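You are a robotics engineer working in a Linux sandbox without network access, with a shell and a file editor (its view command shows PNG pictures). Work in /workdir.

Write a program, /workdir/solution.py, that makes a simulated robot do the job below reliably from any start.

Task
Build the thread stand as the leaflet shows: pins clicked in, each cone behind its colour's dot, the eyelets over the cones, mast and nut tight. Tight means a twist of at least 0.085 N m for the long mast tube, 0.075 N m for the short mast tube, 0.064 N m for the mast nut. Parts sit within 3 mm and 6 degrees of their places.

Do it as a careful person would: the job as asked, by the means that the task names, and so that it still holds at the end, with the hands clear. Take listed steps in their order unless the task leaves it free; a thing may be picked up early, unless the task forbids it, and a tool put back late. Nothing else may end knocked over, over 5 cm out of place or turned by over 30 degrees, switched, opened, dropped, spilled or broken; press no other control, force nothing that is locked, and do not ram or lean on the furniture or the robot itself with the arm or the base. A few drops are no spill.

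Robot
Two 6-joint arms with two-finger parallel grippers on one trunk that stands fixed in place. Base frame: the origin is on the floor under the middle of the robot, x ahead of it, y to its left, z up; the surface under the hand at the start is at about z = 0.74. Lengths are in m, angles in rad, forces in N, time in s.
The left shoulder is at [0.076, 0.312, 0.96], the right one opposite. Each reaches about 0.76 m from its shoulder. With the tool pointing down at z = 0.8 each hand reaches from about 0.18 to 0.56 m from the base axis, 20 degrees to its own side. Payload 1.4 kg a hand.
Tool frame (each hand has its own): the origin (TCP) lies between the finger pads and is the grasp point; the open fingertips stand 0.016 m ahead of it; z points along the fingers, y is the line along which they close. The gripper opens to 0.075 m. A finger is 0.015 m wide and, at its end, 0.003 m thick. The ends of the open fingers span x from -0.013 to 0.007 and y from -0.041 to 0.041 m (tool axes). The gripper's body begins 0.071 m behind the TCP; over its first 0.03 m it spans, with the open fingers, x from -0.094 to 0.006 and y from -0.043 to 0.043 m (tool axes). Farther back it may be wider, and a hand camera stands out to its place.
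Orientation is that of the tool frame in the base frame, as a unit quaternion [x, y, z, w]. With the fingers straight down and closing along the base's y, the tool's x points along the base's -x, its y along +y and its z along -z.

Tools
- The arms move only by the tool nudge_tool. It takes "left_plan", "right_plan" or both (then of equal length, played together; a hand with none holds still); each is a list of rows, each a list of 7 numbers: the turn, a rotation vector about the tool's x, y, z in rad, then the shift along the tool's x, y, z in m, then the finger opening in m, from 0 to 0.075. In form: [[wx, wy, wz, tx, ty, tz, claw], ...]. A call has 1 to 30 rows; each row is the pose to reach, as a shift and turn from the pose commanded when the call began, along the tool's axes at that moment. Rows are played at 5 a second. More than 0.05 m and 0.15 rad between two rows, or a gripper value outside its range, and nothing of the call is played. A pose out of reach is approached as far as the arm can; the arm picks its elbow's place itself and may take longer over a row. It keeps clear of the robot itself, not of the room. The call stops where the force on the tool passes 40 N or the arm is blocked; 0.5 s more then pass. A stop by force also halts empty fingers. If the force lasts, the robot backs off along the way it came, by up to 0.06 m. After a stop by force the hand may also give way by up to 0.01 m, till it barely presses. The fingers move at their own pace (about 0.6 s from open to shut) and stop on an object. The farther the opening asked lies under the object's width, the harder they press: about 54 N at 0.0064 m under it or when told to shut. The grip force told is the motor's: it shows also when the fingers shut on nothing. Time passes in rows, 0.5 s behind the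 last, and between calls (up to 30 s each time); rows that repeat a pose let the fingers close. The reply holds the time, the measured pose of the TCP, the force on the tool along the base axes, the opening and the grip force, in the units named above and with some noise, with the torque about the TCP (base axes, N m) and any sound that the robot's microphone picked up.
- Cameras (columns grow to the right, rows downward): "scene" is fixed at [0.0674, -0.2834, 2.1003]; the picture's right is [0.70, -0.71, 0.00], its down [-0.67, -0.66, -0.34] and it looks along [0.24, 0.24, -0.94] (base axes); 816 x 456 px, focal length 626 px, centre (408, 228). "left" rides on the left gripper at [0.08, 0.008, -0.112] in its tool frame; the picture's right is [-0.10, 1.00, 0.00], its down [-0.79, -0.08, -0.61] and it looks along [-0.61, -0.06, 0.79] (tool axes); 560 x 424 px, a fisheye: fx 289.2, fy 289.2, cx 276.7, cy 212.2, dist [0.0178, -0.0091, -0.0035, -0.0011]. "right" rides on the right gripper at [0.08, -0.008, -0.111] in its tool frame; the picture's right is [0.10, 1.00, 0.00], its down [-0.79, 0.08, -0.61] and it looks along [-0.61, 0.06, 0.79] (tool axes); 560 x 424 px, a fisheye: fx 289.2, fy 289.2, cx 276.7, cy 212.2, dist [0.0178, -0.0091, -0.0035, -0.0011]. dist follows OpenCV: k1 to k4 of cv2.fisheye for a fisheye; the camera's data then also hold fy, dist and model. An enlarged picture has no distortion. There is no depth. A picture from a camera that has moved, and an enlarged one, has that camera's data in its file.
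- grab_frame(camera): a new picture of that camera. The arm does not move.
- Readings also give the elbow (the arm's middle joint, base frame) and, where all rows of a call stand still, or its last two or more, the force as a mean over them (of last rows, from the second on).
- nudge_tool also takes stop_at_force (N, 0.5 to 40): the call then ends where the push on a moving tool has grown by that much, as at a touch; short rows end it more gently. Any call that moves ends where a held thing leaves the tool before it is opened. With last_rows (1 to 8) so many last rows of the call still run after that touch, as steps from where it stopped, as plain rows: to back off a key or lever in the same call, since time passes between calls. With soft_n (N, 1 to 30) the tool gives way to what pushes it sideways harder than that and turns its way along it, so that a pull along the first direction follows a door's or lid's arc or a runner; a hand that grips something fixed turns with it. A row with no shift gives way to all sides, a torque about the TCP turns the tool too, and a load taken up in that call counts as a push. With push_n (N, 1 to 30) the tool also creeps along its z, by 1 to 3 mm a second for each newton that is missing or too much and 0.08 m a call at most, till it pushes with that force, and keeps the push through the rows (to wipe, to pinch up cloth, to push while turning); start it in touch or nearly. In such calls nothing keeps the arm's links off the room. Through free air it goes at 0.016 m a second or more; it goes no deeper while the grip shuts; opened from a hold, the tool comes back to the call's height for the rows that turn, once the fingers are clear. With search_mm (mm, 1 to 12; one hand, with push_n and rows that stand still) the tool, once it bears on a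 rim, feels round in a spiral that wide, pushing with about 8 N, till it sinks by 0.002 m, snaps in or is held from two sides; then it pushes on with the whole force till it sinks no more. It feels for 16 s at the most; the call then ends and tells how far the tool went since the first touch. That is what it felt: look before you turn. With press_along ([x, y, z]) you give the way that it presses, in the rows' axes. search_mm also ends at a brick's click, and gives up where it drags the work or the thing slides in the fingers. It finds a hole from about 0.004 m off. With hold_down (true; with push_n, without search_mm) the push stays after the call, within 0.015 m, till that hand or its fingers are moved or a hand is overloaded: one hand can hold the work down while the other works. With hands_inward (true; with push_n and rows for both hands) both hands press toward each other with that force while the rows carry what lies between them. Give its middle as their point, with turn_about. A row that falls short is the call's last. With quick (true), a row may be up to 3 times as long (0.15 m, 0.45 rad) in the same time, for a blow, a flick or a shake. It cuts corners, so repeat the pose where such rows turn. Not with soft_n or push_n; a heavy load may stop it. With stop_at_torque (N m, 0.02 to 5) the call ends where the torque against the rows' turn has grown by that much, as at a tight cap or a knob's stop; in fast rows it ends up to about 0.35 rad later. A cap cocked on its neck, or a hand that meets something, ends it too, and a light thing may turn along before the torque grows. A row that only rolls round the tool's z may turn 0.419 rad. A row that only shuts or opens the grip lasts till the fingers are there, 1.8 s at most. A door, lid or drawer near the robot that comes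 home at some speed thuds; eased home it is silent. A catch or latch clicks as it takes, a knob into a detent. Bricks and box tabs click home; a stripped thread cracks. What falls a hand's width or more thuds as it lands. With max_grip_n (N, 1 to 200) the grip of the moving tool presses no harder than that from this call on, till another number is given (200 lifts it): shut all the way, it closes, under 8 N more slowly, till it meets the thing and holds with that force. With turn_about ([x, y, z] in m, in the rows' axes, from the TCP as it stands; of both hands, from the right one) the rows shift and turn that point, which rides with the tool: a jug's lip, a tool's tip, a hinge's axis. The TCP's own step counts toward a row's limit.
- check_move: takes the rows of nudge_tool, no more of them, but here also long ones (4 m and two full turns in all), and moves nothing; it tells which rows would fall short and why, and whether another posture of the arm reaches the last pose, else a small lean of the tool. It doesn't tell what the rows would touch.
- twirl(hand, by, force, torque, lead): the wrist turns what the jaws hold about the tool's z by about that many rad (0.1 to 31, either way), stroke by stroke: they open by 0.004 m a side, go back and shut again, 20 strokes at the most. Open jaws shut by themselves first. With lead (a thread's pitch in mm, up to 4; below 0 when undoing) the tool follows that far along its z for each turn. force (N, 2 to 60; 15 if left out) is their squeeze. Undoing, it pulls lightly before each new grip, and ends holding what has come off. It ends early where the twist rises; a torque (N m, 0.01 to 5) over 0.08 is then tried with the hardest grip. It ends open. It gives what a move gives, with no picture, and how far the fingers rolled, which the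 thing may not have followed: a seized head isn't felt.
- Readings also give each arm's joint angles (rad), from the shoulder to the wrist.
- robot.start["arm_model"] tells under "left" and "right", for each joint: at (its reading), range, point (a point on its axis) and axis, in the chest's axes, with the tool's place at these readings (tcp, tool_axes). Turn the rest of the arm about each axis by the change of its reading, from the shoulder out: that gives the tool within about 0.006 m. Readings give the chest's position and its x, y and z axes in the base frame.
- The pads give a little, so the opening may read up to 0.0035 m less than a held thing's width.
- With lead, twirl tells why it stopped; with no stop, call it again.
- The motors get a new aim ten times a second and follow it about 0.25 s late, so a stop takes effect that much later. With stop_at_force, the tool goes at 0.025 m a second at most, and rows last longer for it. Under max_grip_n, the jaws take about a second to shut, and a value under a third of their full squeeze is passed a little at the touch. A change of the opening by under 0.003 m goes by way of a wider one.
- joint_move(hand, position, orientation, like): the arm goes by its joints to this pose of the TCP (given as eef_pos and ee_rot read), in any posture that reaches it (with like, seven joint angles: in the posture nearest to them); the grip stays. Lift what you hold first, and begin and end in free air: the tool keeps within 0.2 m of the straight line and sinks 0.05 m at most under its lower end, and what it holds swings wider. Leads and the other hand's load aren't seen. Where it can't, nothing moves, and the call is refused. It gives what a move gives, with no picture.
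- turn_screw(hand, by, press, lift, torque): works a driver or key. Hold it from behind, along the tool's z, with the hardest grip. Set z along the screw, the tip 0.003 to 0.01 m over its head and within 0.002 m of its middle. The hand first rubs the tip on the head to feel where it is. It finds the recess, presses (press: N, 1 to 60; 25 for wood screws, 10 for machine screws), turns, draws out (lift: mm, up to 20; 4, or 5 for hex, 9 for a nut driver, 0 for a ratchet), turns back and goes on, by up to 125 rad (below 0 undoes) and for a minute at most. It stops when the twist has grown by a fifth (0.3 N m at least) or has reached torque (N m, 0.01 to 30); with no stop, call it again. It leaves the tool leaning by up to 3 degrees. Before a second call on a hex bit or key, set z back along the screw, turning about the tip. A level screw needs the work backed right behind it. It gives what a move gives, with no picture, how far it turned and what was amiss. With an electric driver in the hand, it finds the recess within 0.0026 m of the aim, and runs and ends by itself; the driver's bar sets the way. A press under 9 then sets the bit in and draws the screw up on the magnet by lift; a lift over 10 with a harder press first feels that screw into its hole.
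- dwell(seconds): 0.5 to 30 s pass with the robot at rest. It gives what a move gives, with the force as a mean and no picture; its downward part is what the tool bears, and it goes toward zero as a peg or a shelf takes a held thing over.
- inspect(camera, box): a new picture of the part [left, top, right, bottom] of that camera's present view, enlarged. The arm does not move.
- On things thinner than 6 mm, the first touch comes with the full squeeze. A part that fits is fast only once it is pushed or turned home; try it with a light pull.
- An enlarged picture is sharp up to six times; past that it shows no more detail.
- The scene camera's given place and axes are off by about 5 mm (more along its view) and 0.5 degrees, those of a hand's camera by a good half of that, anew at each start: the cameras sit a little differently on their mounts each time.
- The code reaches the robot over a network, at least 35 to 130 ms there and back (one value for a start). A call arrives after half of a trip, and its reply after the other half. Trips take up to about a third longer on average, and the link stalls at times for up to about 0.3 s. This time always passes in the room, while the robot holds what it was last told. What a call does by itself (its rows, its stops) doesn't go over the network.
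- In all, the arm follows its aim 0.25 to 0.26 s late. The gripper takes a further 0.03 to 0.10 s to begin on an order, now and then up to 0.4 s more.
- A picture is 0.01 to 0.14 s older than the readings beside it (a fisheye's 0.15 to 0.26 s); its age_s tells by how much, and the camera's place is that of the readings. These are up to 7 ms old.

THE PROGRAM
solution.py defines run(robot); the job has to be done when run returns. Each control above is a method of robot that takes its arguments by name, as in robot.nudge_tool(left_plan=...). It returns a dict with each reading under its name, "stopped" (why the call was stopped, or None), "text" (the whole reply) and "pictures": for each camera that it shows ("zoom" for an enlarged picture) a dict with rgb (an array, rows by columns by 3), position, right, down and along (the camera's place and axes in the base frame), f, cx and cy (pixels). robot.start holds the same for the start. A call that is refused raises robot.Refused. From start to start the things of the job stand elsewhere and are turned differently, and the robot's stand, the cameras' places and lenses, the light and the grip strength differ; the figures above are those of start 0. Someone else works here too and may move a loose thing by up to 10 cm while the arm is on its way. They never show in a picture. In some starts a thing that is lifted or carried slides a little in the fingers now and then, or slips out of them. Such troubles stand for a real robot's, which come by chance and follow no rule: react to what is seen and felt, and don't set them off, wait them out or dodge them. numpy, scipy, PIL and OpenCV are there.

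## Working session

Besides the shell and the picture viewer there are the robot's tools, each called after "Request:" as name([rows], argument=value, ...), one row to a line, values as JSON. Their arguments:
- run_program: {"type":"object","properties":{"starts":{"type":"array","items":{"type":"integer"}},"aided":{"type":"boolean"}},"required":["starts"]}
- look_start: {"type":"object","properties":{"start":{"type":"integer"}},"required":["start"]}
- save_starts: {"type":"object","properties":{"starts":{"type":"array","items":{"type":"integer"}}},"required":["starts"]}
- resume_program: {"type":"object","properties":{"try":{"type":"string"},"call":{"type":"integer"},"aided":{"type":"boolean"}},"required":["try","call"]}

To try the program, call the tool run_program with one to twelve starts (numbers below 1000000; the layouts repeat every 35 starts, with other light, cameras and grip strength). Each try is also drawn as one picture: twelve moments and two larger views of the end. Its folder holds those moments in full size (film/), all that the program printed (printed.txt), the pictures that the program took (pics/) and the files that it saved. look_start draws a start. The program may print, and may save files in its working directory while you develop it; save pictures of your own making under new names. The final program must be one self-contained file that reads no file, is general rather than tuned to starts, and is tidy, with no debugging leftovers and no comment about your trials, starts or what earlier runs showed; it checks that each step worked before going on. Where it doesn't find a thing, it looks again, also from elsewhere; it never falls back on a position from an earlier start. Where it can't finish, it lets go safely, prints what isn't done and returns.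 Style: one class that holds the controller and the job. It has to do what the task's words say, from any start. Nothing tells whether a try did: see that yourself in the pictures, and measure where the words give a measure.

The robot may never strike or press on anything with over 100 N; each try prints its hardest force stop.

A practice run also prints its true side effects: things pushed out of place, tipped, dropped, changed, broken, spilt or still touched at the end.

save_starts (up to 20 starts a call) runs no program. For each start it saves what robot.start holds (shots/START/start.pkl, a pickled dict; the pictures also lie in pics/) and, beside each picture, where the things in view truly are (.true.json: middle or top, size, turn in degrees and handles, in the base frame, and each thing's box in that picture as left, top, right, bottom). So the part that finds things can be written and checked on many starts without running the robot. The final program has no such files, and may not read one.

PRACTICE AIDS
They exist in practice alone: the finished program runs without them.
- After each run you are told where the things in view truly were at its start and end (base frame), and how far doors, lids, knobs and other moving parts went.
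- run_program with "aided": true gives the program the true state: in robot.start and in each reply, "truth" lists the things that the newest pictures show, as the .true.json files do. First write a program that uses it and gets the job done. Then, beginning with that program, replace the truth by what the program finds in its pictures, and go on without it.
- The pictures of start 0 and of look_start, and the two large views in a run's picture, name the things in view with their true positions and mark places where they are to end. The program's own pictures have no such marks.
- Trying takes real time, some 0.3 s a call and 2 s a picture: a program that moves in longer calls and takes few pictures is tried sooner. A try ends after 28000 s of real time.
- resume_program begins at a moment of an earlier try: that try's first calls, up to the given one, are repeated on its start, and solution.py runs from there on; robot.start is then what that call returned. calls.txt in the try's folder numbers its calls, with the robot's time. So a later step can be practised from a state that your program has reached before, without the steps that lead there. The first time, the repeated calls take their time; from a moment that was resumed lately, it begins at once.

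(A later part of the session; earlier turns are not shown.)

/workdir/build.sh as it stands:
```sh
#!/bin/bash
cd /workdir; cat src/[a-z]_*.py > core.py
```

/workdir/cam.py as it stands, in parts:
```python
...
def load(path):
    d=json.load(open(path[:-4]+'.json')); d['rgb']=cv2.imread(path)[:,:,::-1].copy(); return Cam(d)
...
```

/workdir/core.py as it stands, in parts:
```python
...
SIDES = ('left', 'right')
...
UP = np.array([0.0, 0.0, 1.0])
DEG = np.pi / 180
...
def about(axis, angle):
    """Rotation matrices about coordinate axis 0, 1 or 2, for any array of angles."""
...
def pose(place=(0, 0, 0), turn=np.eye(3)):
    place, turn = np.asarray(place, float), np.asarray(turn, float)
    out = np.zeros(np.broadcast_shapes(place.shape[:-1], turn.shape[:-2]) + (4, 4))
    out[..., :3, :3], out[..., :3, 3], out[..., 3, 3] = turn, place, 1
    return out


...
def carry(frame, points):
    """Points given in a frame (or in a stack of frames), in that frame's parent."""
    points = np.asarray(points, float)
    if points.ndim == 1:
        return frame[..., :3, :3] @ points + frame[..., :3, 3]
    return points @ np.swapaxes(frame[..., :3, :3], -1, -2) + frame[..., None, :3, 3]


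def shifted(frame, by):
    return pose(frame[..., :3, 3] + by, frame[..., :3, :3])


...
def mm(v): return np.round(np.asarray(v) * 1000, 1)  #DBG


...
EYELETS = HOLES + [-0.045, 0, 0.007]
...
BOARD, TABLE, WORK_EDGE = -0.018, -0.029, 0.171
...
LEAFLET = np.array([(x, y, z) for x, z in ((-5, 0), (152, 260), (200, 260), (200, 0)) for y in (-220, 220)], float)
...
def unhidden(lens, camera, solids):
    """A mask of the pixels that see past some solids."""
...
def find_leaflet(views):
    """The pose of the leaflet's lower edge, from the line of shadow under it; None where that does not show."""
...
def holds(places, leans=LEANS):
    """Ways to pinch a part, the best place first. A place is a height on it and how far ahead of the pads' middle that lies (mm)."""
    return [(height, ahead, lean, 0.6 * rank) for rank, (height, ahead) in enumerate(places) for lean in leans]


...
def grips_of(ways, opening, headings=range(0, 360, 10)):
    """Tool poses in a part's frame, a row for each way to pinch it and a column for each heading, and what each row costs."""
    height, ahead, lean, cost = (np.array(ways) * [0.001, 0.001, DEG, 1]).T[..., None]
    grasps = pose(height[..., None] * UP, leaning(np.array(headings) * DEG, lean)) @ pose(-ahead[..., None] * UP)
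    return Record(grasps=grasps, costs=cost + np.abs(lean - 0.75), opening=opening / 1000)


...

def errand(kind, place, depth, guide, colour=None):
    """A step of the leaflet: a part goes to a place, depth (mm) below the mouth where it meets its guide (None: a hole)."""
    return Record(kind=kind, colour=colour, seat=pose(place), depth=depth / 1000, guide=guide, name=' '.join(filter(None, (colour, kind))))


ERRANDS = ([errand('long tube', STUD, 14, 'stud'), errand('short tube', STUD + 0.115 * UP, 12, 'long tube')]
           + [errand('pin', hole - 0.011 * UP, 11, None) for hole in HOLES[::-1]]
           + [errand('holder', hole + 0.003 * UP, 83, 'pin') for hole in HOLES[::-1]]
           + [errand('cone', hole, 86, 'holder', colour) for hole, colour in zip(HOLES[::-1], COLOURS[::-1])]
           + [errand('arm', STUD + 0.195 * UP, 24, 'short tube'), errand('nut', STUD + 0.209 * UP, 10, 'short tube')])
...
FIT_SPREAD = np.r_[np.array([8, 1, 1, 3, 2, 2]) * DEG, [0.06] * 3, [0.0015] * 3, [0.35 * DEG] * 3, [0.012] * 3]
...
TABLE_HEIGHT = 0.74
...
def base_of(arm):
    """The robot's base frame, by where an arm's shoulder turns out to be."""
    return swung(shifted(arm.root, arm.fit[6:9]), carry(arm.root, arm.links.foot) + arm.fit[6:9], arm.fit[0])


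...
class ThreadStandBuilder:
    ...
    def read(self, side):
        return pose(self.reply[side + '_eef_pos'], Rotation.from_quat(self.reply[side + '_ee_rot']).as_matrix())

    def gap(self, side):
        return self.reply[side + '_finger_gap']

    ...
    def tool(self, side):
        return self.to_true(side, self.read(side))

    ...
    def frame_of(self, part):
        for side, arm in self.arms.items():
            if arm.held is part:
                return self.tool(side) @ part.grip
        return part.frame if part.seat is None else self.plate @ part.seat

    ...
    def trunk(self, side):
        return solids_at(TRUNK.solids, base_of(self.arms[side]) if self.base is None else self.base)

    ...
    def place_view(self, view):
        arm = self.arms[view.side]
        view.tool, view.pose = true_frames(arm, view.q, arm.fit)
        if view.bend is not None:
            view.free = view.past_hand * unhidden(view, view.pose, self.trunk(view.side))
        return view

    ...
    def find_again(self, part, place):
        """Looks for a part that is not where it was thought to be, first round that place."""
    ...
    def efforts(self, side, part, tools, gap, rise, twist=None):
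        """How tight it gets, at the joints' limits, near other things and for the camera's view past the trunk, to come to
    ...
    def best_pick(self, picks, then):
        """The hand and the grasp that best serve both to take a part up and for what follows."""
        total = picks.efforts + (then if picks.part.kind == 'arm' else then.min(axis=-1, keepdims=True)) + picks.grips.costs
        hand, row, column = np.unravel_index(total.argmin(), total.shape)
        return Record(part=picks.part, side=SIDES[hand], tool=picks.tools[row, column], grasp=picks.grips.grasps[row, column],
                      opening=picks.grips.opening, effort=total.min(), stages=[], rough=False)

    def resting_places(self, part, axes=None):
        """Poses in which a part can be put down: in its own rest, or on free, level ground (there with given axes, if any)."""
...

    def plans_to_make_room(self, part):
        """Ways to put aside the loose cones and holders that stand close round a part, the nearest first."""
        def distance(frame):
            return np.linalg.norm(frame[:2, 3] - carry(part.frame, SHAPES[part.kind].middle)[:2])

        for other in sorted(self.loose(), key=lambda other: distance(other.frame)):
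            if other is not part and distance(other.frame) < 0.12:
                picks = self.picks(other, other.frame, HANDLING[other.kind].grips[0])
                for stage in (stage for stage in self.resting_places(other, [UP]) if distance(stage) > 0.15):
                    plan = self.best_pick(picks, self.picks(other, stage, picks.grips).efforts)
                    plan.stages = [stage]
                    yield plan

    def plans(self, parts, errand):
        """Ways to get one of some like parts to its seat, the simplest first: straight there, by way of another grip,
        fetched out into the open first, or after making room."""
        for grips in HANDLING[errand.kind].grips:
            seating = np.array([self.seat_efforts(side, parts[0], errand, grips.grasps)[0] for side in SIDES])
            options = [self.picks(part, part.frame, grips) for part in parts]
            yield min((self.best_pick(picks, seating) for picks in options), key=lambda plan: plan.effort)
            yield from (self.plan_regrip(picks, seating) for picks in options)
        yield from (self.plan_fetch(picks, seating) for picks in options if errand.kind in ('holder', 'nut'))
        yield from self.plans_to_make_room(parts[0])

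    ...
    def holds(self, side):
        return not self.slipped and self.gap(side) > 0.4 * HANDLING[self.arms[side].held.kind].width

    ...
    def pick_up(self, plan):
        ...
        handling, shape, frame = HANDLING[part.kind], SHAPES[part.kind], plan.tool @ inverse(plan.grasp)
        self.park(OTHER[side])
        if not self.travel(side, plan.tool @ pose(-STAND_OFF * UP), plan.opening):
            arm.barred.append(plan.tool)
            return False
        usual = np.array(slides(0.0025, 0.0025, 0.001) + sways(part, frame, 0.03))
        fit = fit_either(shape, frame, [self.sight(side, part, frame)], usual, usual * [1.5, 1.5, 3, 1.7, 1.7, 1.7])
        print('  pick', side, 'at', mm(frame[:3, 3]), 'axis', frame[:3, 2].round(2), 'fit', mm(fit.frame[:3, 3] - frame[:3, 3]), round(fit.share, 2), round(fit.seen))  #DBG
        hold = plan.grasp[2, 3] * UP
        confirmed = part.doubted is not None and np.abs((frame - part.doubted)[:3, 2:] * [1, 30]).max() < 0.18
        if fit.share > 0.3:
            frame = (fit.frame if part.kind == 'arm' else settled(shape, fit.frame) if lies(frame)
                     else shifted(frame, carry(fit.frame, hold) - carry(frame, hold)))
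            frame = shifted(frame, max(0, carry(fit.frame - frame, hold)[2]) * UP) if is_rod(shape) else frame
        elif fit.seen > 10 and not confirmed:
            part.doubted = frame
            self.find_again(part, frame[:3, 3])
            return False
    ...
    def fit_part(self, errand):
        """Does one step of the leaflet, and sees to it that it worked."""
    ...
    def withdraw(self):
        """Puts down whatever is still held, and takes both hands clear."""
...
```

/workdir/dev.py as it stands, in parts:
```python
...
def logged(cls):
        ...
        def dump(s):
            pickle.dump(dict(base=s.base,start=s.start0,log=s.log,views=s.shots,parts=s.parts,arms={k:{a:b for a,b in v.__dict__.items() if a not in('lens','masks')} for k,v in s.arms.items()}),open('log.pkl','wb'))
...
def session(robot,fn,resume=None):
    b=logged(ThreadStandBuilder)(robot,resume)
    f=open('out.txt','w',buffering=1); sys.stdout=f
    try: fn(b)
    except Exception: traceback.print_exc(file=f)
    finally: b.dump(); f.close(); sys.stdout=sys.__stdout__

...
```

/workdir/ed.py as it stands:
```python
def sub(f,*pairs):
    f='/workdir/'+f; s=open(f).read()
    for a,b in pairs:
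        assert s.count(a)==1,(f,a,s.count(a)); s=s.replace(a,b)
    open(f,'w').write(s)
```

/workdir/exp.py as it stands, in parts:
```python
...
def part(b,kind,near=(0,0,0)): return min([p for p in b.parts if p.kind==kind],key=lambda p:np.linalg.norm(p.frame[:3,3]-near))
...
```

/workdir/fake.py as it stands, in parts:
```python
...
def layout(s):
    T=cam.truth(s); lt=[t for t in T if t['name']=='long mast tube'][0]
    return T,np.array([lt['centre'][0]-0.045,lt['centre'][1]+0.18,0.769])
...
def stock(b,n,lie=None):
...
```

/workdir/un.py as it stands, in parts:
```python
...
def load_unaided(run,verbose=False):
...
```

View /tmp/v1.png

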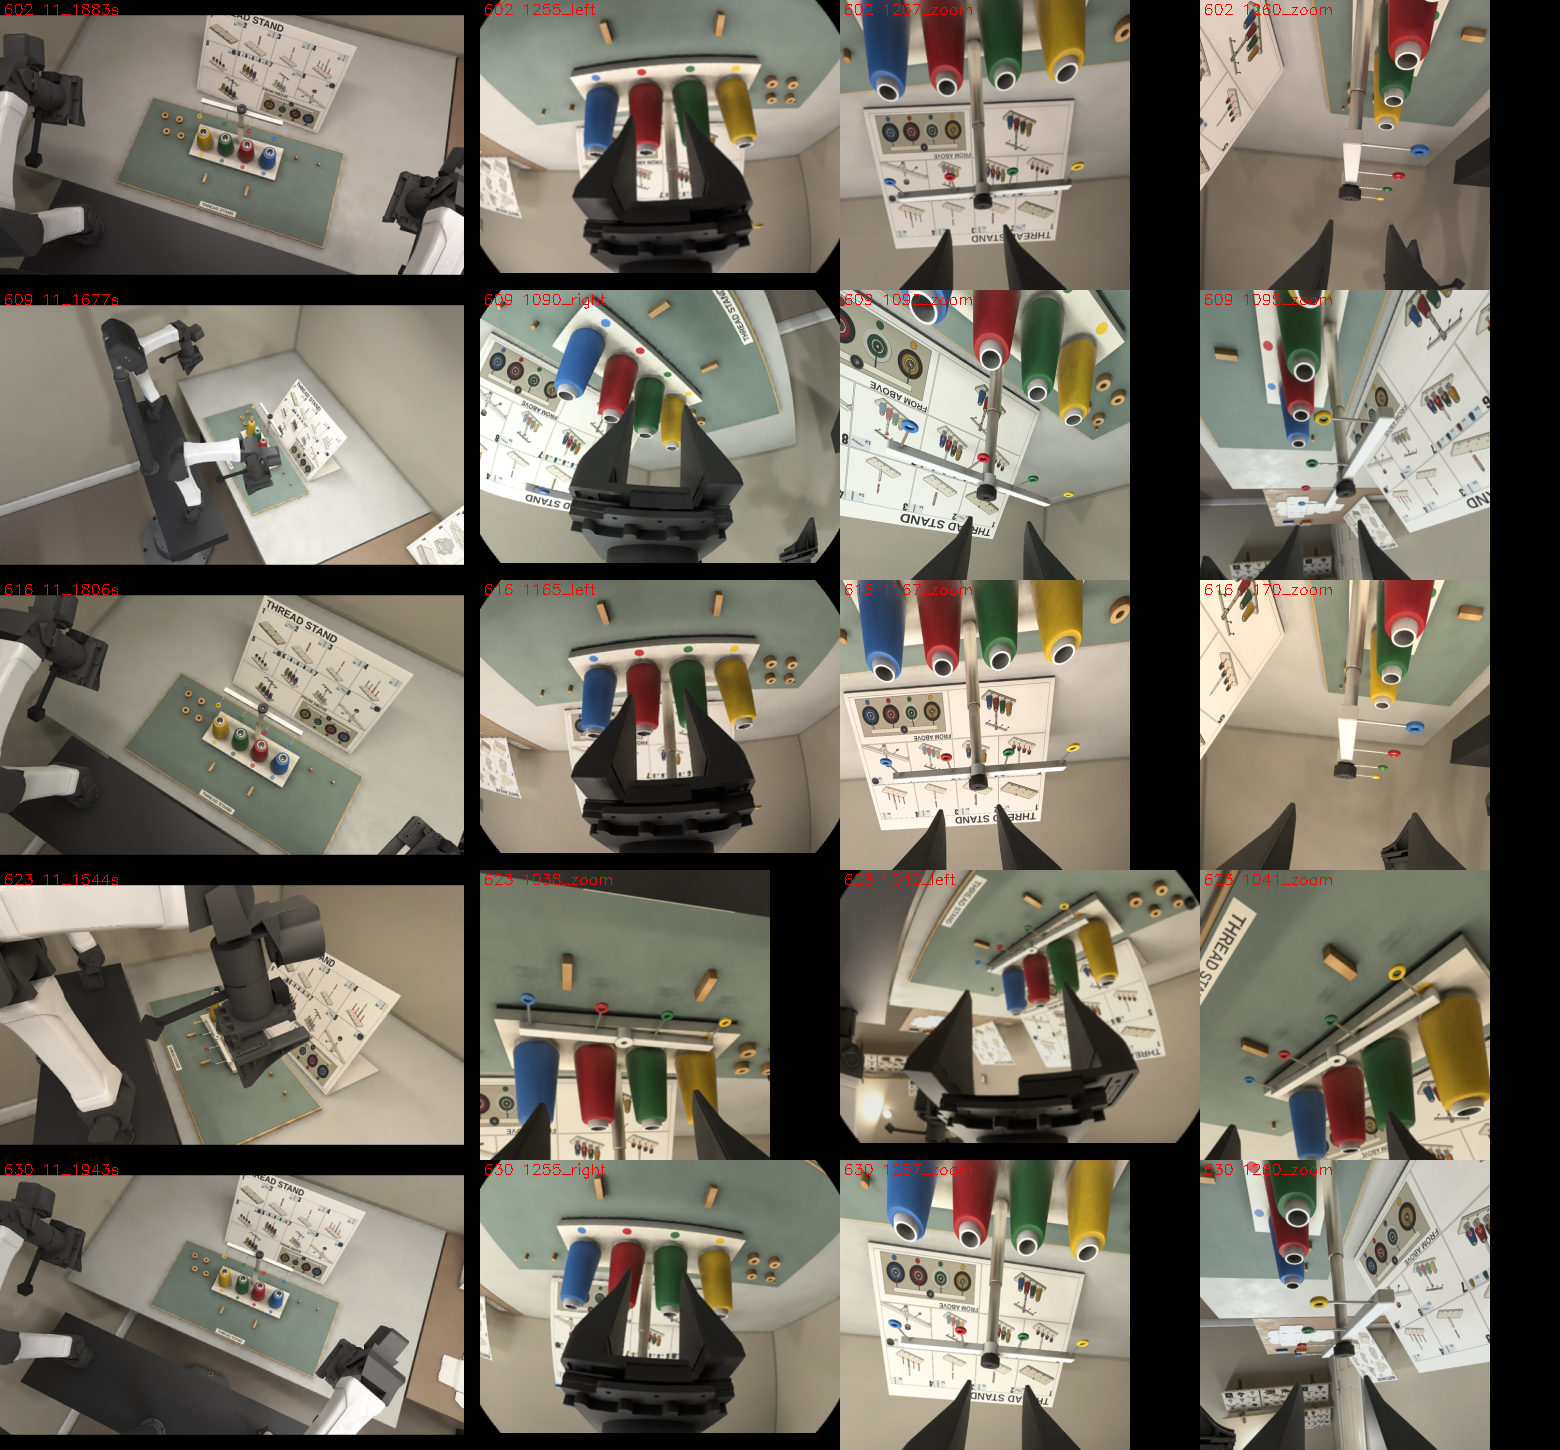

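View /tmp/v.png

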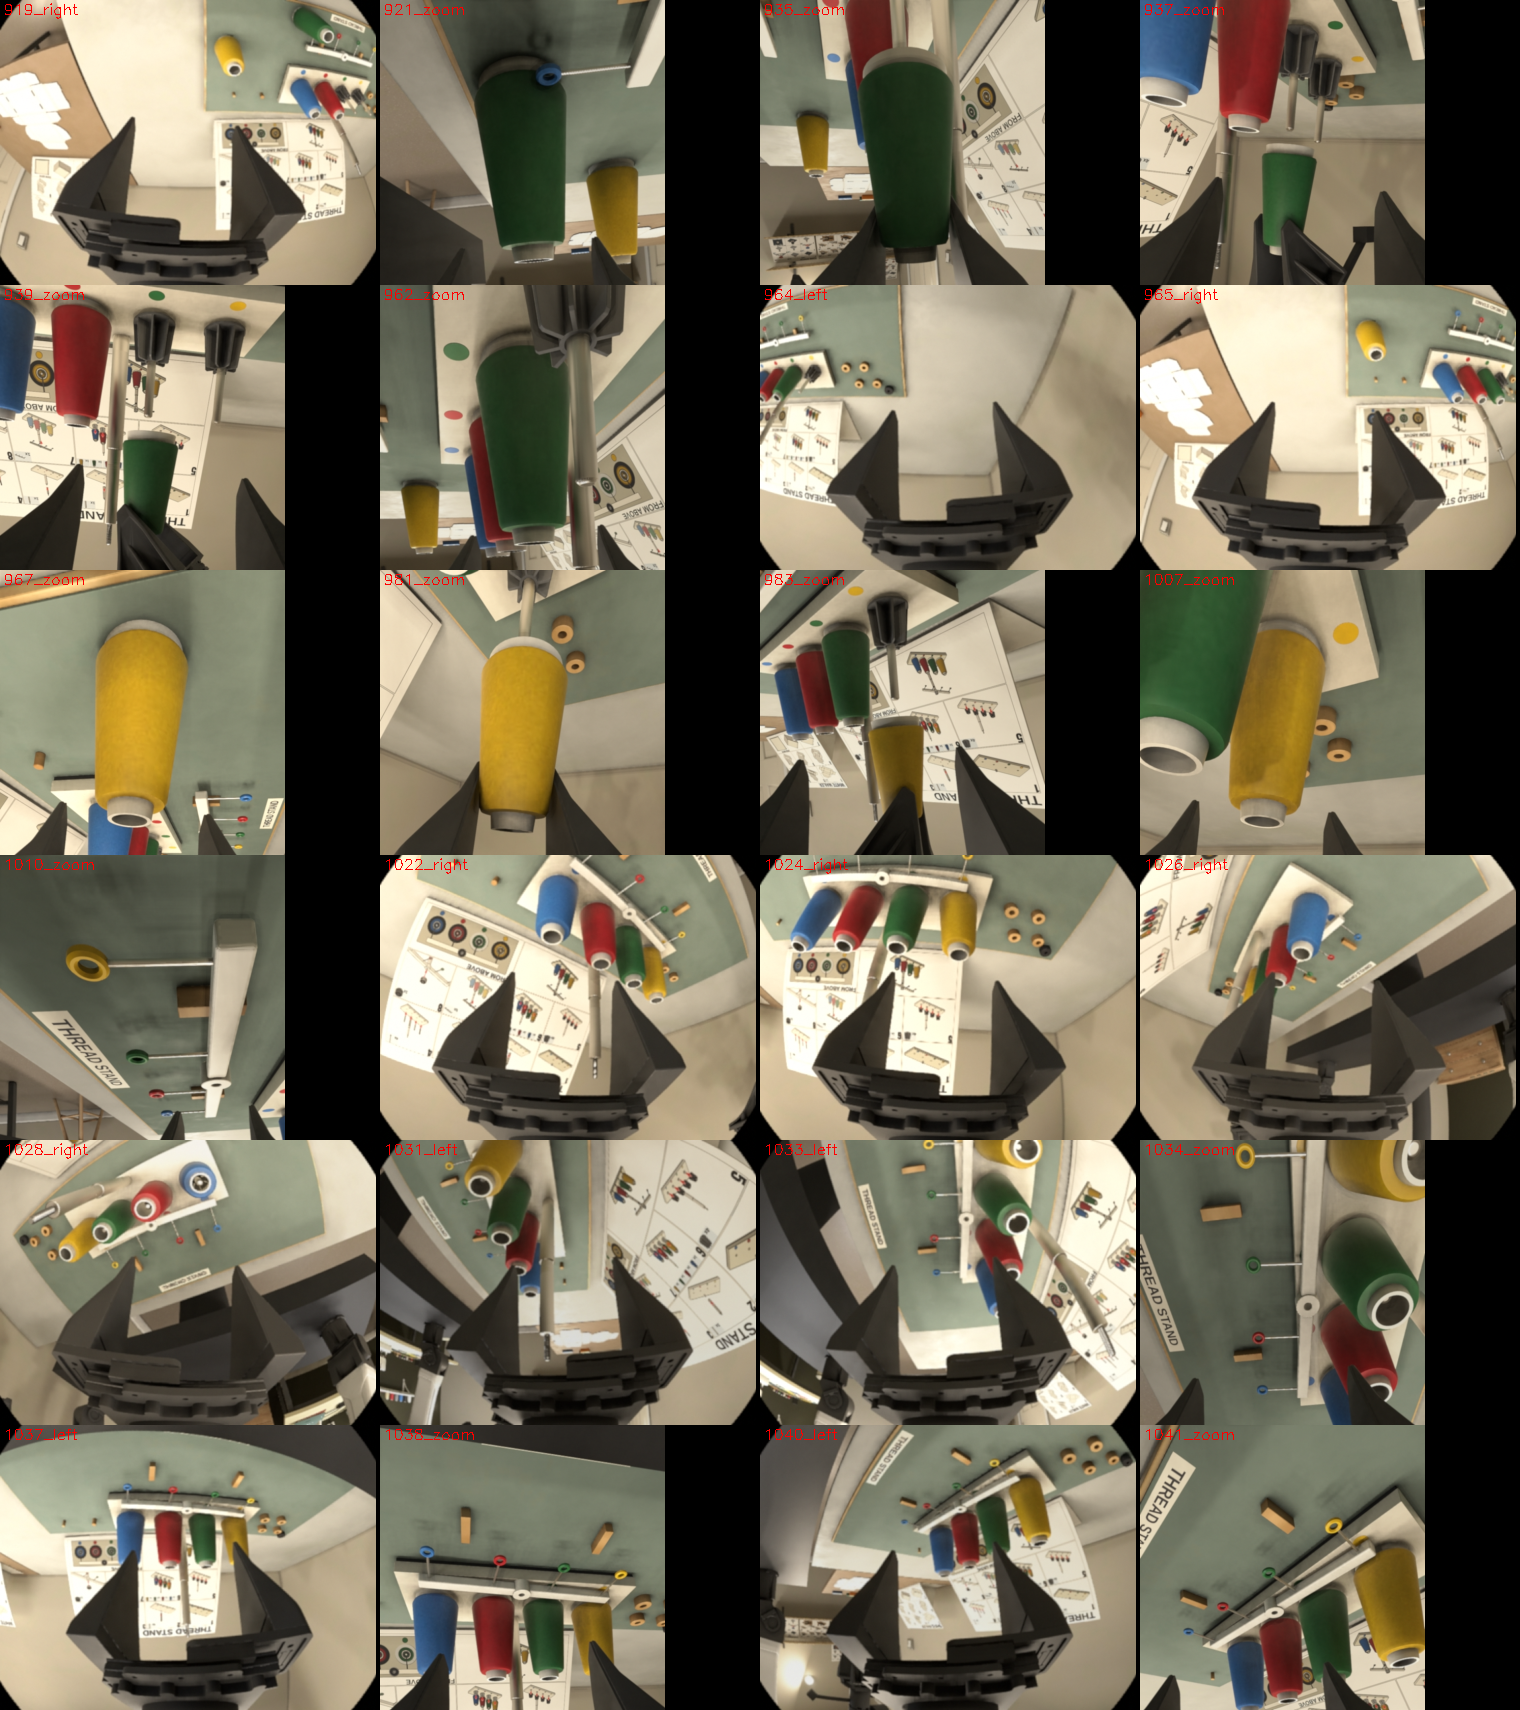

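```bash
cd /workdir
cat un.py; grep -n "^EYELETS\|^HOLES\|^def leaning" -A3 core.py | head -n 30; python - <<'E'
from ed import sub
sub('src/e_kit.py',
('''def errand(kind,''','''def eyelet_grips():
    """Ways to pinch the guide arm across one of its inner eyelets, with the fingers clear of the eyelet's stem."""
    grips = grips_of(holds([(7, 5), (7, 11)], range(-60, 61, 10)), 28, (-20, 0, 20, 160, 180, 200))
    grips.grasps = np.concatenate([shifted(grips.grasps, eyelet * [1, 1, 0]) for eyelet in EYELETS[1:3]], axis=1)
    return grips


def errand(kind,'''))
sub('src/n_plan.py',
('''    def plans_to_make_room(self, part):''','''    def plan_return(self, part):
        """How to lay the guide arm back on its rest by an eyelet, where its hub cannot be got at."""
        picks, staging = (self.picks(part, frame, eyelet_grips()) for frame in (part.frame, part.home))
        plan = self.best_pick(picks, staging.efforts)
        plan.stages, plan.rough = [part.home], True
        return plan

    def plans_to_make_room(self, part):'''),
('''        yield from self.plans_to_make_room(parts[0])''','''        yield from (self.plan_return(part) for part in parts if errand.kind == 'arm')
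        yield from self.plans_to_make_room(parts[0])'''))
sub('src/o_job.py',
("        hold = plan.grasp[2, 3] * UP\n","        hold = plan.grasp[:3, 3] * (1 if part.kind == 'arm' else UP)\n"))
E
bash build.sh; cat > /tmp/a1.py <<'E'
import sys; sys.path.insert(0,'/workdir')
from dev import *
class R: start={}
for run in ('039_start582','039_start561'):
  for dx in (0,0.05):
    b=logged(ThreadStandBuilder)(R(),run+'/d1')
    sh=np.array([-dx if run.endswith('582') else dx,0,0])
    b.base=shifted(b.base,sh)
    for a in b.arms.values(): a.root=shifted(a.root,sh)
    for e in ERRANDS[2:14]:
        p=next(p for p in b.parts if (p.kind,p.colour)==(e.kind,e.colour) and p.seat is None); p.seat=e.seat
    arm=next(p for p in b.parts if p.kind=='arm'); print('base',mm(b.base[:3,3]),'home',mm(arm.home[:3,3]))
    for x,y,z,yaw in [(-38,-4,0,-4),(-34,10,0,0),(-44,20,0,6),(-60,0,-10,3),(-68,0,-18,0)]:
        arm.frame=pose(np.array([x,y,z])/1000,about(2,yaw*DEG)); t=time.time()
        try:
            p=b.plan(ERRANDS[14]); print((x,y,z,yaw),p.side,round(p.effort,1),len(p.stages),p.rough,'z',p.tool[:3,2].round(2),'x',p.tool[:3,0].round(2),mm(p.grasp[:3,3]),round(time.time()-t))
        except RuntimeError as e:
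            pk,st=(b.picks(arm,f,eyelet_grips()) for f in (arm.frame,arm.home)); print((x,y,z,yaw),e,pk.efforts.min(),st.efforts.min())
E
python /tmp/a1.py
```

```text
from an import *
import glob,json,os
def load_unaided(run,verbose=False):
    st=pickle.load(open('/workdir/shots/%s/start.pkl'%run.split('start')[1],'rb'))
    b=ThreadStandBuilder(Record(start=st))
    fs=sorted([f for f in glob.glob(f'/workdir/runs/{run}/pics/*.png') if not os.path.basename(f).startswith('000')],key=lambda f:int(os.path.basename(f).split('_')[0]))
    def get(f,side=None):
        p=json.load(open(f[:-4]+'.json')); p['rgb']=cv2.imread(f)[:,:,::-1].copy(); v=view_of(p)
        v.side=side or os.path.basename(f)[:-4].split('_')[1]
        if v.side=='zoom':
            v.side=max(SIDES,key=lambda s:backward(b.arms[s].links,v.told@inverse(b.arms[s].mount))[1]+0.3*SIGN[s]*(v.told@inverse(b.arms[s].mount)@[0,0,-0.2,1])[1])
        a=b.arms[v.side]; v.past_hand=b.free_mask(v.side); v.q=backward(a.links,v.told@inverse(a.mount))[0]; v.file=f
        return b.place_view(v)
    first=next(k for k,f in enumerate(fs) if 'zoom' in f); V=[]
    for f in fs[:first-1]:
        v=get(f); arm=b.arms[v.side]
        if not arm.sightings:
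            plate=plate_in(v,0.0)
            if plate is not None:
                for one in (arm,b.arms[OTHER[v.side]]): one.root=one.root if one.sightings else inverse(plate)@one.root
        n=len(arm.sightings); b.learn_from(v); V.append(v)
        if verbose: print(os.path.basename(f),len(arm.sightings)-n and len(arm.sightings[-1].points),(arm.fit/FIT_SPREAD).round(1))
    return b,fs,get,V
90:def leaning(heading, lean):
91-    """Tool orientation: fingers down, then leaned toward a heading; they close level."""
92-    return about(2, heading) @ about(1, np.pi - np.asarray(lean))
93-
--
224:HOLES = np.array([[0.0, 0.065 * k, 0.0] for k in (1.5, 0.5, -0.5, -1.5)])
225-MARKS = np.vstack([HOLES + [-0.036, 0, 0.0003], HOLES - 0.0003 * UP])
226-MARK_KINDS = COLOURS + ('hole',) * 4
227-MARK_RADII = (0.006,) * 4 + (0.004,) * 4
--
389:EYELETS = HOLES + [-0.045, 0, 0.007]
390-SHAPES = {
391-    'stud': shape_of(turned([(0, 5), (13, 5), (14, 4)]), shade=0),
392-    'rest': shape_of(turned([(0, 11), (16, 11)]), shade=0),
base [-354.8   30.2 -769. ] home [-97.   0. -10.]
(-38, -4, 0, -4) no grip reaches the arm and its seat 1.31589664120777 1.0098532719256994
(-34, 10, 0, 0) no grip reaches the arm and its seat 1.3737916713565117 1.0098532719256994
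(-44, 20, 0, 6) no grip reaches the arm and its seat 1.5035341615661295 1.0098532719256994
(-60, 0, -10, 3) left 73.2 1 True z [ 0.17  0.01 -0.98] x [-0.98 -0.05 -0.17] [-46.9 -32.5  17.8] 0
(-68, 0, -18, 0) left 41.7 0 False z [ 0.16 -0.69 -0.71] x [-0.16  0.69 -0.71] [-1.7  7.6 18.8] 0
base [-404.8   30.2 -769. ] home [-97.   0. -10.]
(-38, -4, 0, -4) left 4.5 1 True z [-0.17 -0.05 -0.98] x [ 0.95  0.27 -0.17] [-43.2  33.2  17.8] 0
(-34, 10, 0, 0) left 4.7 1 True z [-0.16 -0.06 -0.98] x [ 0.93  0.34 -0.17] [-43.2  33.2  17.8] 0
(-44, 20, 0, 6) left 4.5 1 True z [-0. -0. -1.] x [ 0.99  0.1  -0.  ] [-45.  -32.5  12. ] 0
(-60, 0, -10, 3) left 5.8 1 True z [-0. -0. -1.] x [ 1.    0.05 -0.  ] [-45.  -32.5  12. ] 0
(-68, 0, -18, 0) left 7.3 1 True z [-0.  0. -1.] x [ 1. -0. -0.] [-45.  -32.5  18. ] 0
base [-505.1   27.8 -769. ] home [-97.   0. -10.]
(-38, -4, 0, -4) right 3.0 1 True z [ 0.48  0.14 -0.87] x [-0.83 -0.24 -0.5 ] [-50.2  30.6  16.5] 0
(-34, 10, 0, 0) left 2.9 1 True z [ 0.47 -0.17 -0.87] x [-0.81  0.3  -0.5 ] [-50.2  34.4  16.5] 0
(-44, 20, 0, 6) right 2.8 1 True z [ 0.5   0.05 -0.87] x [-0.86 -0.09 -0.5 ] [-50.5 -32.5  16.5] 0
(-60, 0, -10, 3) left 3.0 1 True z [ 0.48 -0.15 -0.87] x [-0.83  0.25 -0.5 ] [-50.2  34.4  16.5] 0
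(-68, 0, -18, 0) left 4.6 1 True z [ 0.16 -0.06 -0.98] x [-0.93  0.34 -0.17] [-46.8  33.2  17.8] 0
base [-455.1   27.8 -769. ] home [-97.   0. -10.]
(-38, -4, 0, -4) right 3.7 1 True z [-0.  0. -1.] x [ 0.91 -0.41 -0.  ] [-45.   32.5  18. ] 0
(-34, 10, 0, 0) left 3.6 1 True z [-0. -0. -1.] x [ 0.94  0.34 -0.  ] [-45.  -32.5  12. ] 0
(-44, 20, 0, 6) left 3.4 1 True z [-0. -0. -1.] x [ 0.9   0.44 -0.  ] [-45.  -32.5  12. ] 0
(-60, 0, -10, 3) left 3.1 1 True z [ 0.33 -0.1  -0.94] x [-0.9   0.27 -0.34] [-48.5  33.8  17.3] 0
(-68, 0, -18, 0) left 4.5 1 True z [-0. -0. -1.] x [ 0.94  0.34 -0.  ] [-45.   32.5  18. ] 0
```

Request:
save_starts(starts=[623])

```text
shots/623: start.pkl, pics/000_scene.true.json, pics/000_right.true.json, pics/000_left.true.json
```

```bash
cd /workdir; python - <<'E'
from ed import sub
sub('src/n_plan.py',
('''        """How to lay the guide arm back on its rest by an eyelet, where its hub cannot be got at."""
        picks, staging = (self.picks(part, frame, eyelet_grips()) for frame in (part.frame, part.home))
        plan = self.best_pick(picks, staging.efforts)
        plan.stages, plan.rough = [part.home], True
        return plan
''','''        """Ways to lift the guide arm by an eyelet, where its hub cannot be got at: back onto its rest, or else onto free ground."""
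        picks = self.picks(part, part.frame, eyelet_grips())
        for stage in self.resting_places(part, [UP]):
            plan = self.best_pick(picks, self.picks(part, stage, picks.grips).efforts)
            plan.stages, plan.rough = [stage], True
            yield plan
'''),
('def plan_return(self, part)','def plans_by_eyelet(self, part)'),
('''        yield from (self.plan_return(part) for part in parts if errand.kind == 'arm')
''','''        yield from self.plans_by_eyelet(parts[0]) if errand.kind == 'arm' else ()
'''))
E
bash build.sh; grep -n "^def resting" -A10 core.py; sed -i "s/mm(p.grasp\[:3,3\]),round/mm(p.grasp[:3,3]),[(mm(s[:3,3]),s[:3,0].round(1)) for s in p.stages],round/" /tmp/a1.py; python /tmp/a1.py | head -n 6
cat > /tmp/a2.py <<'E'
import sys; sys.path.insert(0,'/workdir')
from un import *
import fake
b,fs,get,V=load_unaided('041_start623')
for s in SIDES: print(s,len(b.arms[s].sightings),(b.arms[s].fit/FIT_SPREAD).round(1))
V=[b.place_view(v) for v in V]
base=np.mean([base_of(a) for a in b.arms.values()],axis=0); base[2,3]=TABLE-TABLE_HEIGHT; b.base=base; print(mm(base[:3,3]))
for v in V: v.free=v.past_hand*unhidden(v,v.pose,b.trunk(v.side)); v.maps={}; v.reach=0.5
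edge=find_leaflet(V); print(edge)
if edge is not None: b.leaflet=carry(edge,LEAFLET/1000)
T,O=fake.layout(623%35); b.T=T; b.O=O; roots={k:a.root for k,a in b.arms.items()}; lf=b.leaflet
fake.stock(b,0,0); b.leaflet=lf; b.base=base
for k,a in b.arms.items(): a.root=roots[k]; a.masks.clear()
for e in ERRANDS[:14]:
    p=next(p for p in b.parts if (p.kind,p.colour)==(e.kind,e.colour) and p.seat is None); p.seat=e.seat
print([(p.kind,mm(b.frame_of(p)[:3,3])) for p in b.parts[8:13]],O)
b.calls=957; b.truth=[]
pickle.dump({k:v for k,v in b.__dict__.items() if k not in('robot','first_views')},open('/workdir/runs/s623.pkl','wb'))
E
python /tmp/a2.py; grep -n "def stock" -A25 fake.py; sed -n 1,5p runs/041_start623/calls.txt
```

```text
855:def resting(shape, places, axes):
856-    """Such poses, raised or lowered until the shape touches the ground."""
857-    frames = floating(shape, places, axes)
858-    points = carry(frames, np.vstack([shape.cloud[::2], *shape.pieces]))
859-    return shifted(frames, (ground_at(points) - points[..., 2]).max(axis=-1)[..., None] * UP)
860-
861-
862-def lying(shape, frame):
863-    """The pose in which a rod comes to rest on its side, there and in that heading: of all slopes, the one with its middle lowest."""
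864-    frames = resting(shape, carry(frame, shape.middle), unit(frame[:3, 2] * [1, 1, 0]) + np.outer(np.arange(-9, 10) * 0.043, UP))
865-    return frames[carry(frames, shape.middle)[:, 2].argmin()]
base [-354.8   30.2 -769. ] home [-97.   0. -10.]
(-38, -4, 0, -4) no grip reaches the arm and its seat 1.31589664120777 1.0098532719256994
(-34, 10, 0, 0) no grip reaches the arm and its seat 1.3737916713565117 1.0098532719256994
(-44, 20, 0, 6) no grip reaches the arm and its seat 1.5035341615661295 1.0098532719256994
(-60, 0, -10, 3) left 73.2 1 True z [ 0.17  0.01 -0.98] x [-0.98 -0.05 -0.17] [-46.9 -32.5  17.8] [(array([-97.,   0., -10.]), array([1., 0., 0.]))] 0
(-68, 0, -18, 0) left 41.7 0 False z [ 0.16 -0.69 -0.71] x [-0.16  0.69 -0.71] [-1.7  7.6 18.8] [] 0
left 12 [ 0.2  0.4 -0.2 -0.4  0.1  0.8 -0.2 -0.   0.1 -1.  -0.5 -0.3  0.2  0.2  0.2 -0.5  0.7  1.5]
right 11 [-0.1  0.2 -0.1 -0.7  0.4 -0.8 -0.4 -0.   0.1 -0.6  0.2  0.3 -0.  -0.3 -0.2 -0.6  1.8  2.6]
[-407.9   30.2 -769. ]
[[ 1.    -0.03   0.     0.136]
 [ 0.03   1.     0.    -0.072]
 [ 0.     0.     1.    -0.029]
 [ 0.     0.     0.     1.   ]]
[('holder', array([ 0. , 97.5,  3. ])), ('nut', array([ 75., 280., -18.])), ('arm', array([-97.,   0., -10.])), ('long tube', array([45.,  0.,  0.])), ('short tube', array([ 45.,   0., 115.]))] [ 0.405 -0.03   0.769]
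27:def stock(b,n,lie=None):
28-    "fills in the parts from the truth"
29-    b.searching=False
30-    for s in SIDES: b.arms[s].root=pose(-b.O)
31-    b.leaflet=carry(pose([0.15,-0.02,TABLE]),LEAFLET/1000)
32-    for t in b.T:
33-        if t['name'] not in KIND: continue
34-        k=KIND[t['name']]; c=np.array(t['centre'])-b.O; col=None; sh=SHAPES[k]
35-        if k=='cone': col=[['green','red'],['blue','yellow']][int(c[0]>-0.098)][int(c[1]<-0.222)]
36-        p=[p for p in b.parts if p.kind==k and p.frame is None and p.colour==col][0]
37-        if t['tilt']>60: ax=np.r_[np.cos(lie),np.sin(lie),-0.12]
38-        elif t['tilt']>5:
39-            d=np.array([-1,0,0]) if c[0]<-0.185 else np.array([0,1,0]); ax=d*np.sin(t['tilt']*DEG)+UP*np.cos(t['tilt']*DEG)
40-        else: ax=UP
41-        F=resting(sh,c,ax) if k!='arm' else pose(c-sh.middle); p.frame=shifted(F,c-carry(F,sh.middle))
42-    for p in b.parts[1:]:
43-        for place in HANDLING[p.kind].rests: p.home=p.frame; b.fixtures.append(carry(p.frame,[*place,0])*[1,1,0]+BOARD*UP+SHAPES['rest'].cloud)
1 2.8 s nudge_tool
2 5.1 s nudge_tool
3 5.2 s grab_frame
4 9.9 s nudge_tool
5 10.2 s grab_frame
```

```bash
cd /workdir; python - <<'E'
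from ed import sub
sub('src/n_plan.py',
('back onto its rest, or else onto free ground."""','back onto its rest, or onto the board beside it."""'),
('''        for stage in self.resting_places(part, [UP]):
            plan = self.best_pick(picks, self.picks(part, stage, picks.grips).efforts)
            plan.stages, plan.rough''','''        for stage in (part.home, *(shifted(part.home, [0.03, y, BOARD - part.home[2, 3]]) for y in (-0.2, 0.2))):
            plan = self.best_pick(picks, self.picks(part, stage, picks.grips).efforts)
            plan.stages, plan.rough'''))
E
bash build.sh; cat >> /tmp/a1.py <<'E'
    for y in (-0.2,0.2):
        arm.frame=shifted(arm.home,[0.03,y,BOARD-arm.home[2,3]]); p=b.plan(ERRANDS[14]); print('   from beside',y,p.side,round(p.effort,1),len(p.stages),p.rough)
E
python /tmp/a1.py | cut -c1-190; cat >> dev.py <<'E'
def after_drop(b):
    for s in SIDES: b.arms[s].aim=b.read(s); b.arms[s].opening=b.gap(s); b.arms[s].held=None
    b.first_views=[]; b.reply=b.robot.start
    part=next(p for p in b.parts if p.kind=='arm'); b.find_again(part,np.array([-0.06,0,0.05]))
    try:
        for k in (14,15): b.fit_part(ERRANDS[k]); print('DONE',k)
    except RuntimeError as x: print('Stopped',x)
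    b.withdraw()
E
cat > solution.py <<'E'
import sys; sys.path.insert(0,'/workdir')
from dev import *
def run(robot): session(robot,after_drop,'s623')
E
python - <<'E'
import pickle
d=pickle.load(open('/workdir/runs/s623.pkl','rb')); print(d.keys())
E
```

```text
base [-354.8   30.2 -769. ] home [-97.   0. -10.]
(-38, -4, 0, -4) no grip reaches the arm and its seat 1.31589664120777 1.0098532719256994
(-34, 10, 0, 0) no grip reaches the arm and its seat 1.3737916713565117 1.0098532719256994
(-44, 20, 0, 6) no grip reaches the arm and its seat 1.5035341615661295 1.0098532719256994
(-60, 0, -10, 3) left 73.2 1 True z [ 0.17  0.01 -0.98] x [-0.98 -0.05 -0.17] [-46.9 -32.5  17.8] [(array([-97.,   0., -10.]), array([1., 0., 0.]))] 0
(-68, 0, -18, 0) left 41.7 0 False z [ 0.16 -0.69 -0.71] x [-0.16  0.69 -0.71] [-1.7  7.6 18.8] [] 0
   from beside -0.2 right 3.5 0 False
   from beside 0.2 left 3.5 0 False
base [-404.8   30.2 -769. ] home [-97.   0. -10.]
(-38, -4, 0, -4) left 4.5 1 True z [-0.17 -0.05 -0.98] x [ 0.95  0.27 -0.17] [-43.2  33.2  17.8] [(array([-97.,   0., -10.]), array([1., 0., 0.]))] 0
(-34, 10, 0, 0) left 4.7 1 True z [-0.16 -0.06 -0.98] x [ 0.93  0.34 -0.17] [-43.2  33.2  17.8] [(array([-97.,   0., -10.]), array([1., 0., 0.]))] 0
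(-44, 20, 0, 6) left 4.5 1 True z [-0. -0. -1.] x [ 0.99  0.1  -0.  ] [-45.  -32.5  12. ] [(array([-97.,   0., -10.]), array([1., 0., 0.]))] 0
(-60, 0, -10, 3) left 5.8 1 True z [-0. -0. -1.] x [ 1.    0.05 -0.  ] [-45.  -32.5  12. ] [(array([-97.,   0., -10.]), array([1., 0., 0.]))] 0
(-68, 0, -18, 0) left 7.3 1 True z [-0.  0. -1.] x [ 1. -0. -0.] [-45.  -32.5  18. ] [(array([-97.,   0., -10.]), array([1., 0., 0.]))] 0
   from beside -0.2 right 3.4 0 False
   from beside 0.2 left 3.4 0 False
base [-505.1   27.8 -769. ] home [-97.   0. -10.]
(-38, -4, 0, -4) right 3.0 1 True z [ 0.48  0.14 -0.87] x [-0.83 -0.24 -0.5 ] [-50.2  30.6  16.5] [(array([-97.,   0., -10.]), array([1., 0., 0.]))] 0
(-34, 10, 0, 0) left 2.9 1 True z [ 0.47 -0.17 -0.87] x [-0.81  0.3  -0.5 ] [-50.2  34.4  16.5] [(array([-97.,   0., -10.]), array([1., 0., 0.]))] 0
(-44, 20, 0, 6) right 2.8 1 True z [ 0.5   0.05 -0.87] x [-0.86 -0.09 -0.5 ] [-50.5 -32.5  16.5] [(array([-97.,   0., -10.]), array([1., 0., 0.]))] 0
(-60, 0, -10, 3) left 3.0 1 True z [ 0.48 -0.15 -0.87] x [-0.83  0.25 -0.5 ] [-50.2  34.4  16.5] [(array([-97.,   0., -10.]), array([1., 0., 0.]))] 0
(-68, 0, -18, 0) left 4.6 1 True z [ 0.16 -0.06 -0.98] x [-0.93  0.34 -0.17] [-46.8  33.2  17.8] [(array([-97.,   0., -10.]), array([1., 0., 0.]))] 0
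   from beside -0.2 right 3.4 0 False
   from beside 0.2 left 3.7 0 False
base [-455.1   27.8 -769. ] home [-97.   0. -10.]
(-38, -4, 0, -4) right 3.7 1 True z [-0.  0. -1.] x [ 0.91 -0.41 -0.  ] [-45.   32.5  18. ] [(array([-97.,   0., -10.]), array([1., 0., 0.]))] 0
(-34, 10, 0, 0) left 3.6 1 True z [-0. -0. -1.] x [ 0.94  0.34 -0.  ] [-45.  -32.5  12. ] [(array([-97.,   0., -10.]), array([1., 0., 0.]))] 0
(-44, 20, 0, 6) left 3.4 1 True z [-0. -0. -1.] x [ 0.9   0.44 -0.  ] [-45.  -32.5  12. ] [(array([-97.,   0., -10.]), array([1., 0., 0.]))] 0
(-60, 0, -10, 3) left 3.1 1 True z [ 0.33 -0.1  -0.94] x [-0.9   0.27 -0.34] [-48.5  33.8  17.3] [(array([-97.,   0., -10.]), array([1., 0., 0.]))] 0
(-68, 0, -18, 0) left 4.5 1 True z [-0. -0. -1.] x [ 0.94  0.34 -0.  ] [-45.   32.5  18. ] [(array([-97.,   0., -10.]), array([1., 0., 0.]))] 0
   from beside -0.2 right 3.4 0 False
   from beside 0.2 left 3.4 0 False
dict_keys(['reply', 'arms', 'plate', 'base', 'stud', 'parts', 'fixtures', 'leaflet', 'searching', 'clicks', 'slipped', 'T', 'O', 'calls', 'truth'])
```

```bash
cd /workdir; python - <<'E'
from ed import sub
sub('src/n_plan.py',
('[0.03, y, BOARD - part.home[2, 3]]) for y in (-0.2, 0.2)','[0.06, y, BOARD - part.home[2, 3]]) for y in (-0.255, 0.255)'),
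('or onto the board beside it."""','or onto the board beside the plate."""'))
E
bash build.sh; sed -i 's/(-0.2,0.2)/(-0.255,0.255)/; s/\[0.03,y,BOARD/[0.06,y,BOARD/' /tmp/a1.py; python /tmp/a1.py | cut -c1-190 | grep -A7 "base \[-354\|base \[-505"; python - <<'E'
import pickle
d=pickle.load(open('/workdir/runs/s623.pkl','rb')); d.pop('T'); d['start0']={}; pickle.dump(d,open('/workdir/runs/s623.pkl','wb'))
E
```

```text
base [-354.8   30.2 -769. ] home [-97.   0. -10.]
(-38, -4, 0, -4) no grip reaches the arm and its seat 1.31589664120777 1.0098532719256994
(-34, 10, 0, 0) no grip reaches the arm and its seat 1.3737916713565117 1.0098532719256994
(-44, 20, 0, 6) no grip reaches the arm and its seat 1.5035341615661295 1.0098532719256994
(-60, 0, -10, 3) left 73.2 1 True z [ 0.17  0.01 -0.98] x [-0.98 -0.05 -0.17] [-46.9 -32.5  17.8] [(array([-97.,   0., -10.]), array([1., 0., 0.]))] 0
(-68, 0, -18, 0) left 41.7 0 False z [ 0.16 -0.69 -0.71] x [-0.16  0.69 -0.71] [-1.7  7.6 18.8] [] 0
   from beside -0.255 right 3.6 0 False
   from beside 0.255 left 3.5 0 False
--
base [-505.1   27.8 -769. ] home [-97.   0. -10.]
(-38, -4, 0, -4) right 3.0 1 True z [ 0.48  0.14 -0.87] x [-0.83 -0.24 -0.5 ] [-50.2  30.6  16.5] [(array([-97.,   0., -10.]), array([1., 0., 0.]))] 0
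(-34, 10, 0, 0) left 2.9 1 True z [ 0.47 -0.17 -0.87] x [-0.81  0.3  -0.5 ] [-50.2  34.4  16.5] [(array([-97.,   0., -10.]), array([1., 0., 0.]))] 0
(-44, 20, 0, 6) right 2.8 1 True z [ 0.5   0.05 -0.87] x [-0.86 -0.09 -0.5 ] [-50.5 -32.5  16.5] [(array([-97.,   0., -10.]), array([1., 0., 0.]))] 0
(-60, 0, -10, 3) left 3.0 1 True z [ 0.48 -0.15 -0.87] x [-0.83  0.25 -0.5 ] [-50.2  34.4  16.5] [(array([-97.,   0., -10.]), array([1., 0., 0.]))] 0
(-68, 0, -18, 0) left 4.6 1 True z [ 0.16 -0.06 -0.98] x [-0.93  0.34 -0.17] [-46.8  33.2  17.8] [(array([-97.,   0., -10.]), array([1., 0., 0.]))] 0
   from beside -0.255 right 3.5 0 False
   from beside 0.255 left 3.7 0 False
```

Request:
resume_program(try="041_start623", call=979, aided=true)

```text
start 623: the program ran to its end; ended at 1544 s after 1 calls; force stops 0; side effects: none; picture: runs/043_start623/film.png
truly, at the start (base frame, m): cone holder middle [0.409, 0.312, 0.762], turned 164.0 degrees; cone holder middle [0.352, 0.225, 0.768], turned 82.0 degrees; cone holder middle [0.263, 0.302, 0.764], turned 3.0 degrees; cone holder middle [0.538, 0.236, 0.757], turned -9.0 degrees; overlock cone middle [0.365, -0.281, 0.801], turned 171.0 degrees; overlock cone middle [0.265, -0.21, 0.801], turned -90.0 degrees; overlock cone middle [0.265, -0.295, 0.801], turned -90.0 degrees; overlock cone middle [0.35, -0.21, 0.801], turned -90.0 degrees; thread guide arm middle [0.287, -0.03, 0.766], turned -90.0 degrees; spool pin middle [0.41, 0.15, 0.801], turned -90.0 degrees; spool pin middle [0.41, 0.198, 0.801], turned -90.0 degrees; spool pin middle [0.46, 0.174, 0.801], turned -90.0 degrees; spool pin middle [0.46, 0.222, 0.801], turned -90.0 degrees; long mast tube middle [0.45, -0.21, 0.814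], turned -90.0 degrees; short mast tube middle [0.45, -0.28, 0.803], turned -90.0 degrees; mast nut middle [0.48, 0.25, 0.758], turned -90.0 degrees
truly, at the end (base frame, m): cone holder middle [0.404, -0.062, 0.789], turned 88.0 degrees; cone holder middle [0.404, -0.128, 0.789], turned 92.0 degrees; cone holder middle [0.404, 0.002, 0.79], turned -83.0 degrees; cone holder middle [0.405, 0.067, 0.789], turned -103.0 degrees; overlock cone middle [0.406, 0.067, 0.819], turned 164.0 degrees; overlock cone middle [0.403, 0.001, 0.819], turned -74.0 degrees; overlock cone middle [0.404, -0.061, 0.819], turned -100.0 degrees; overlock cone middle [0.405, -0.129, 0.819], turned -90.0 degrees; thread guide arm middle [0.347, -0.033, 0.776], turned -94.0 degrees; spool pin middle [0.404, 0.067, 0.806], turned -99.0 degrees; spool pin middle [0.404, -0.063, 0.807], turned -40.0 degrees; spool pin middle [0.404, 0.002, 0.807], turned -95.0 degrees; spool pin middle [0.404, -0.128, 0.807], turned -95.0 degrees; long mast tube middle [0.448, -0.03, 0.833], turned -80.0 degrees; short mast tube middle [0.448, -0.03, 0.936], turned -35.0 degrees; mast nut middle [0.48, 0.25, 0.758], turned -90.0 degrees
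resync left (np.float64(0.13197274360223935), np.float64(0.28954227609327743))
resync right (np.float64(0.33924909785594654), np.float64(0.2786924951455434))
```

```bash
cd /workdir; cp solution.py /tmp/stub623.py; cp /tmp/final_040.py solution.py; ls -d runs/04*; cat runs/043_start623/out.txt | tail -n 30; cat runs/043_start623/calls.txt | tail -n 3
```

```text
runs/040_start600
runs/040_start607
runs/040_start614
runs/040_start621
runs/040_start628
runs/041_start602
runs/041_start609
runs/041_start616
runs/041_start623
runs/041_start630
runs/043_start623
Traceback (most recent call last):
  File "/workdir/dev.py", line 67, in session
    try: fn(b)
         ~~^^^
  File "/workdir/dev.py", line 164, in after_drop
    part=next(p for p in b.parts if p.kind=='arm'); b.find_again(part,np.array([-0.06,0,0.05]))
                                                    ~~~~~~~~~~~~^^^^^^^^^^^^^^^^^^^^^^^^^^^^^^^
  File "/workdir/core.py", line 1749, in find_again
    self.search(self.survey(table_cells(0.03, place, 0.13), times=4), self.open_ground(0.005, place, 0.16), 2)
                ~~~~~~~~~~~^^^^^^^^^^^^^^^^^^^^^^^^^^^^^^^^^^^^^^^^^
  File "/workdir/core.py", line 1630, in survey
    k = self.go_to_best(side, tools, np.where(gains[side] > 0.02 * len(cells), -gains[side], np.inf))
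  File "/workdir/core.py", line 1521, in go_to_best
    if self.travel(side, tools[k]):
       ~~~~~~~~~~~^^^^^^^^^^^^^^^^
  File "/workdir/core.py", line 1441, in travel
    arrived = way is not None and self.play(side, way, opening)
                                  ~~~~~~~~~^^^^^^^^^^^^^^^^^^^^
  File "/workdir/core.py", line 1319, in play
    reply = self.call('nudge_tool', **{side + '_plan': plan[:count].tolist()}, **options)
  File "/workdir/dev.py", line 25, in call
    r=super().call(name,**a); s.calls+=1; s.log.append((name,a,{k:v for k,v in r.items() if k!='pictures'}))
  File "/workdir/core.py", line 1253, in call
    reply = getattr(self.robot, name)(**arguments)
Refused: 0.0752 is not a number from 0 to 0.075
977 1539.9 s grab_frame
978 1540.0 s inspect
979 1543.6 s nudge_tool
```

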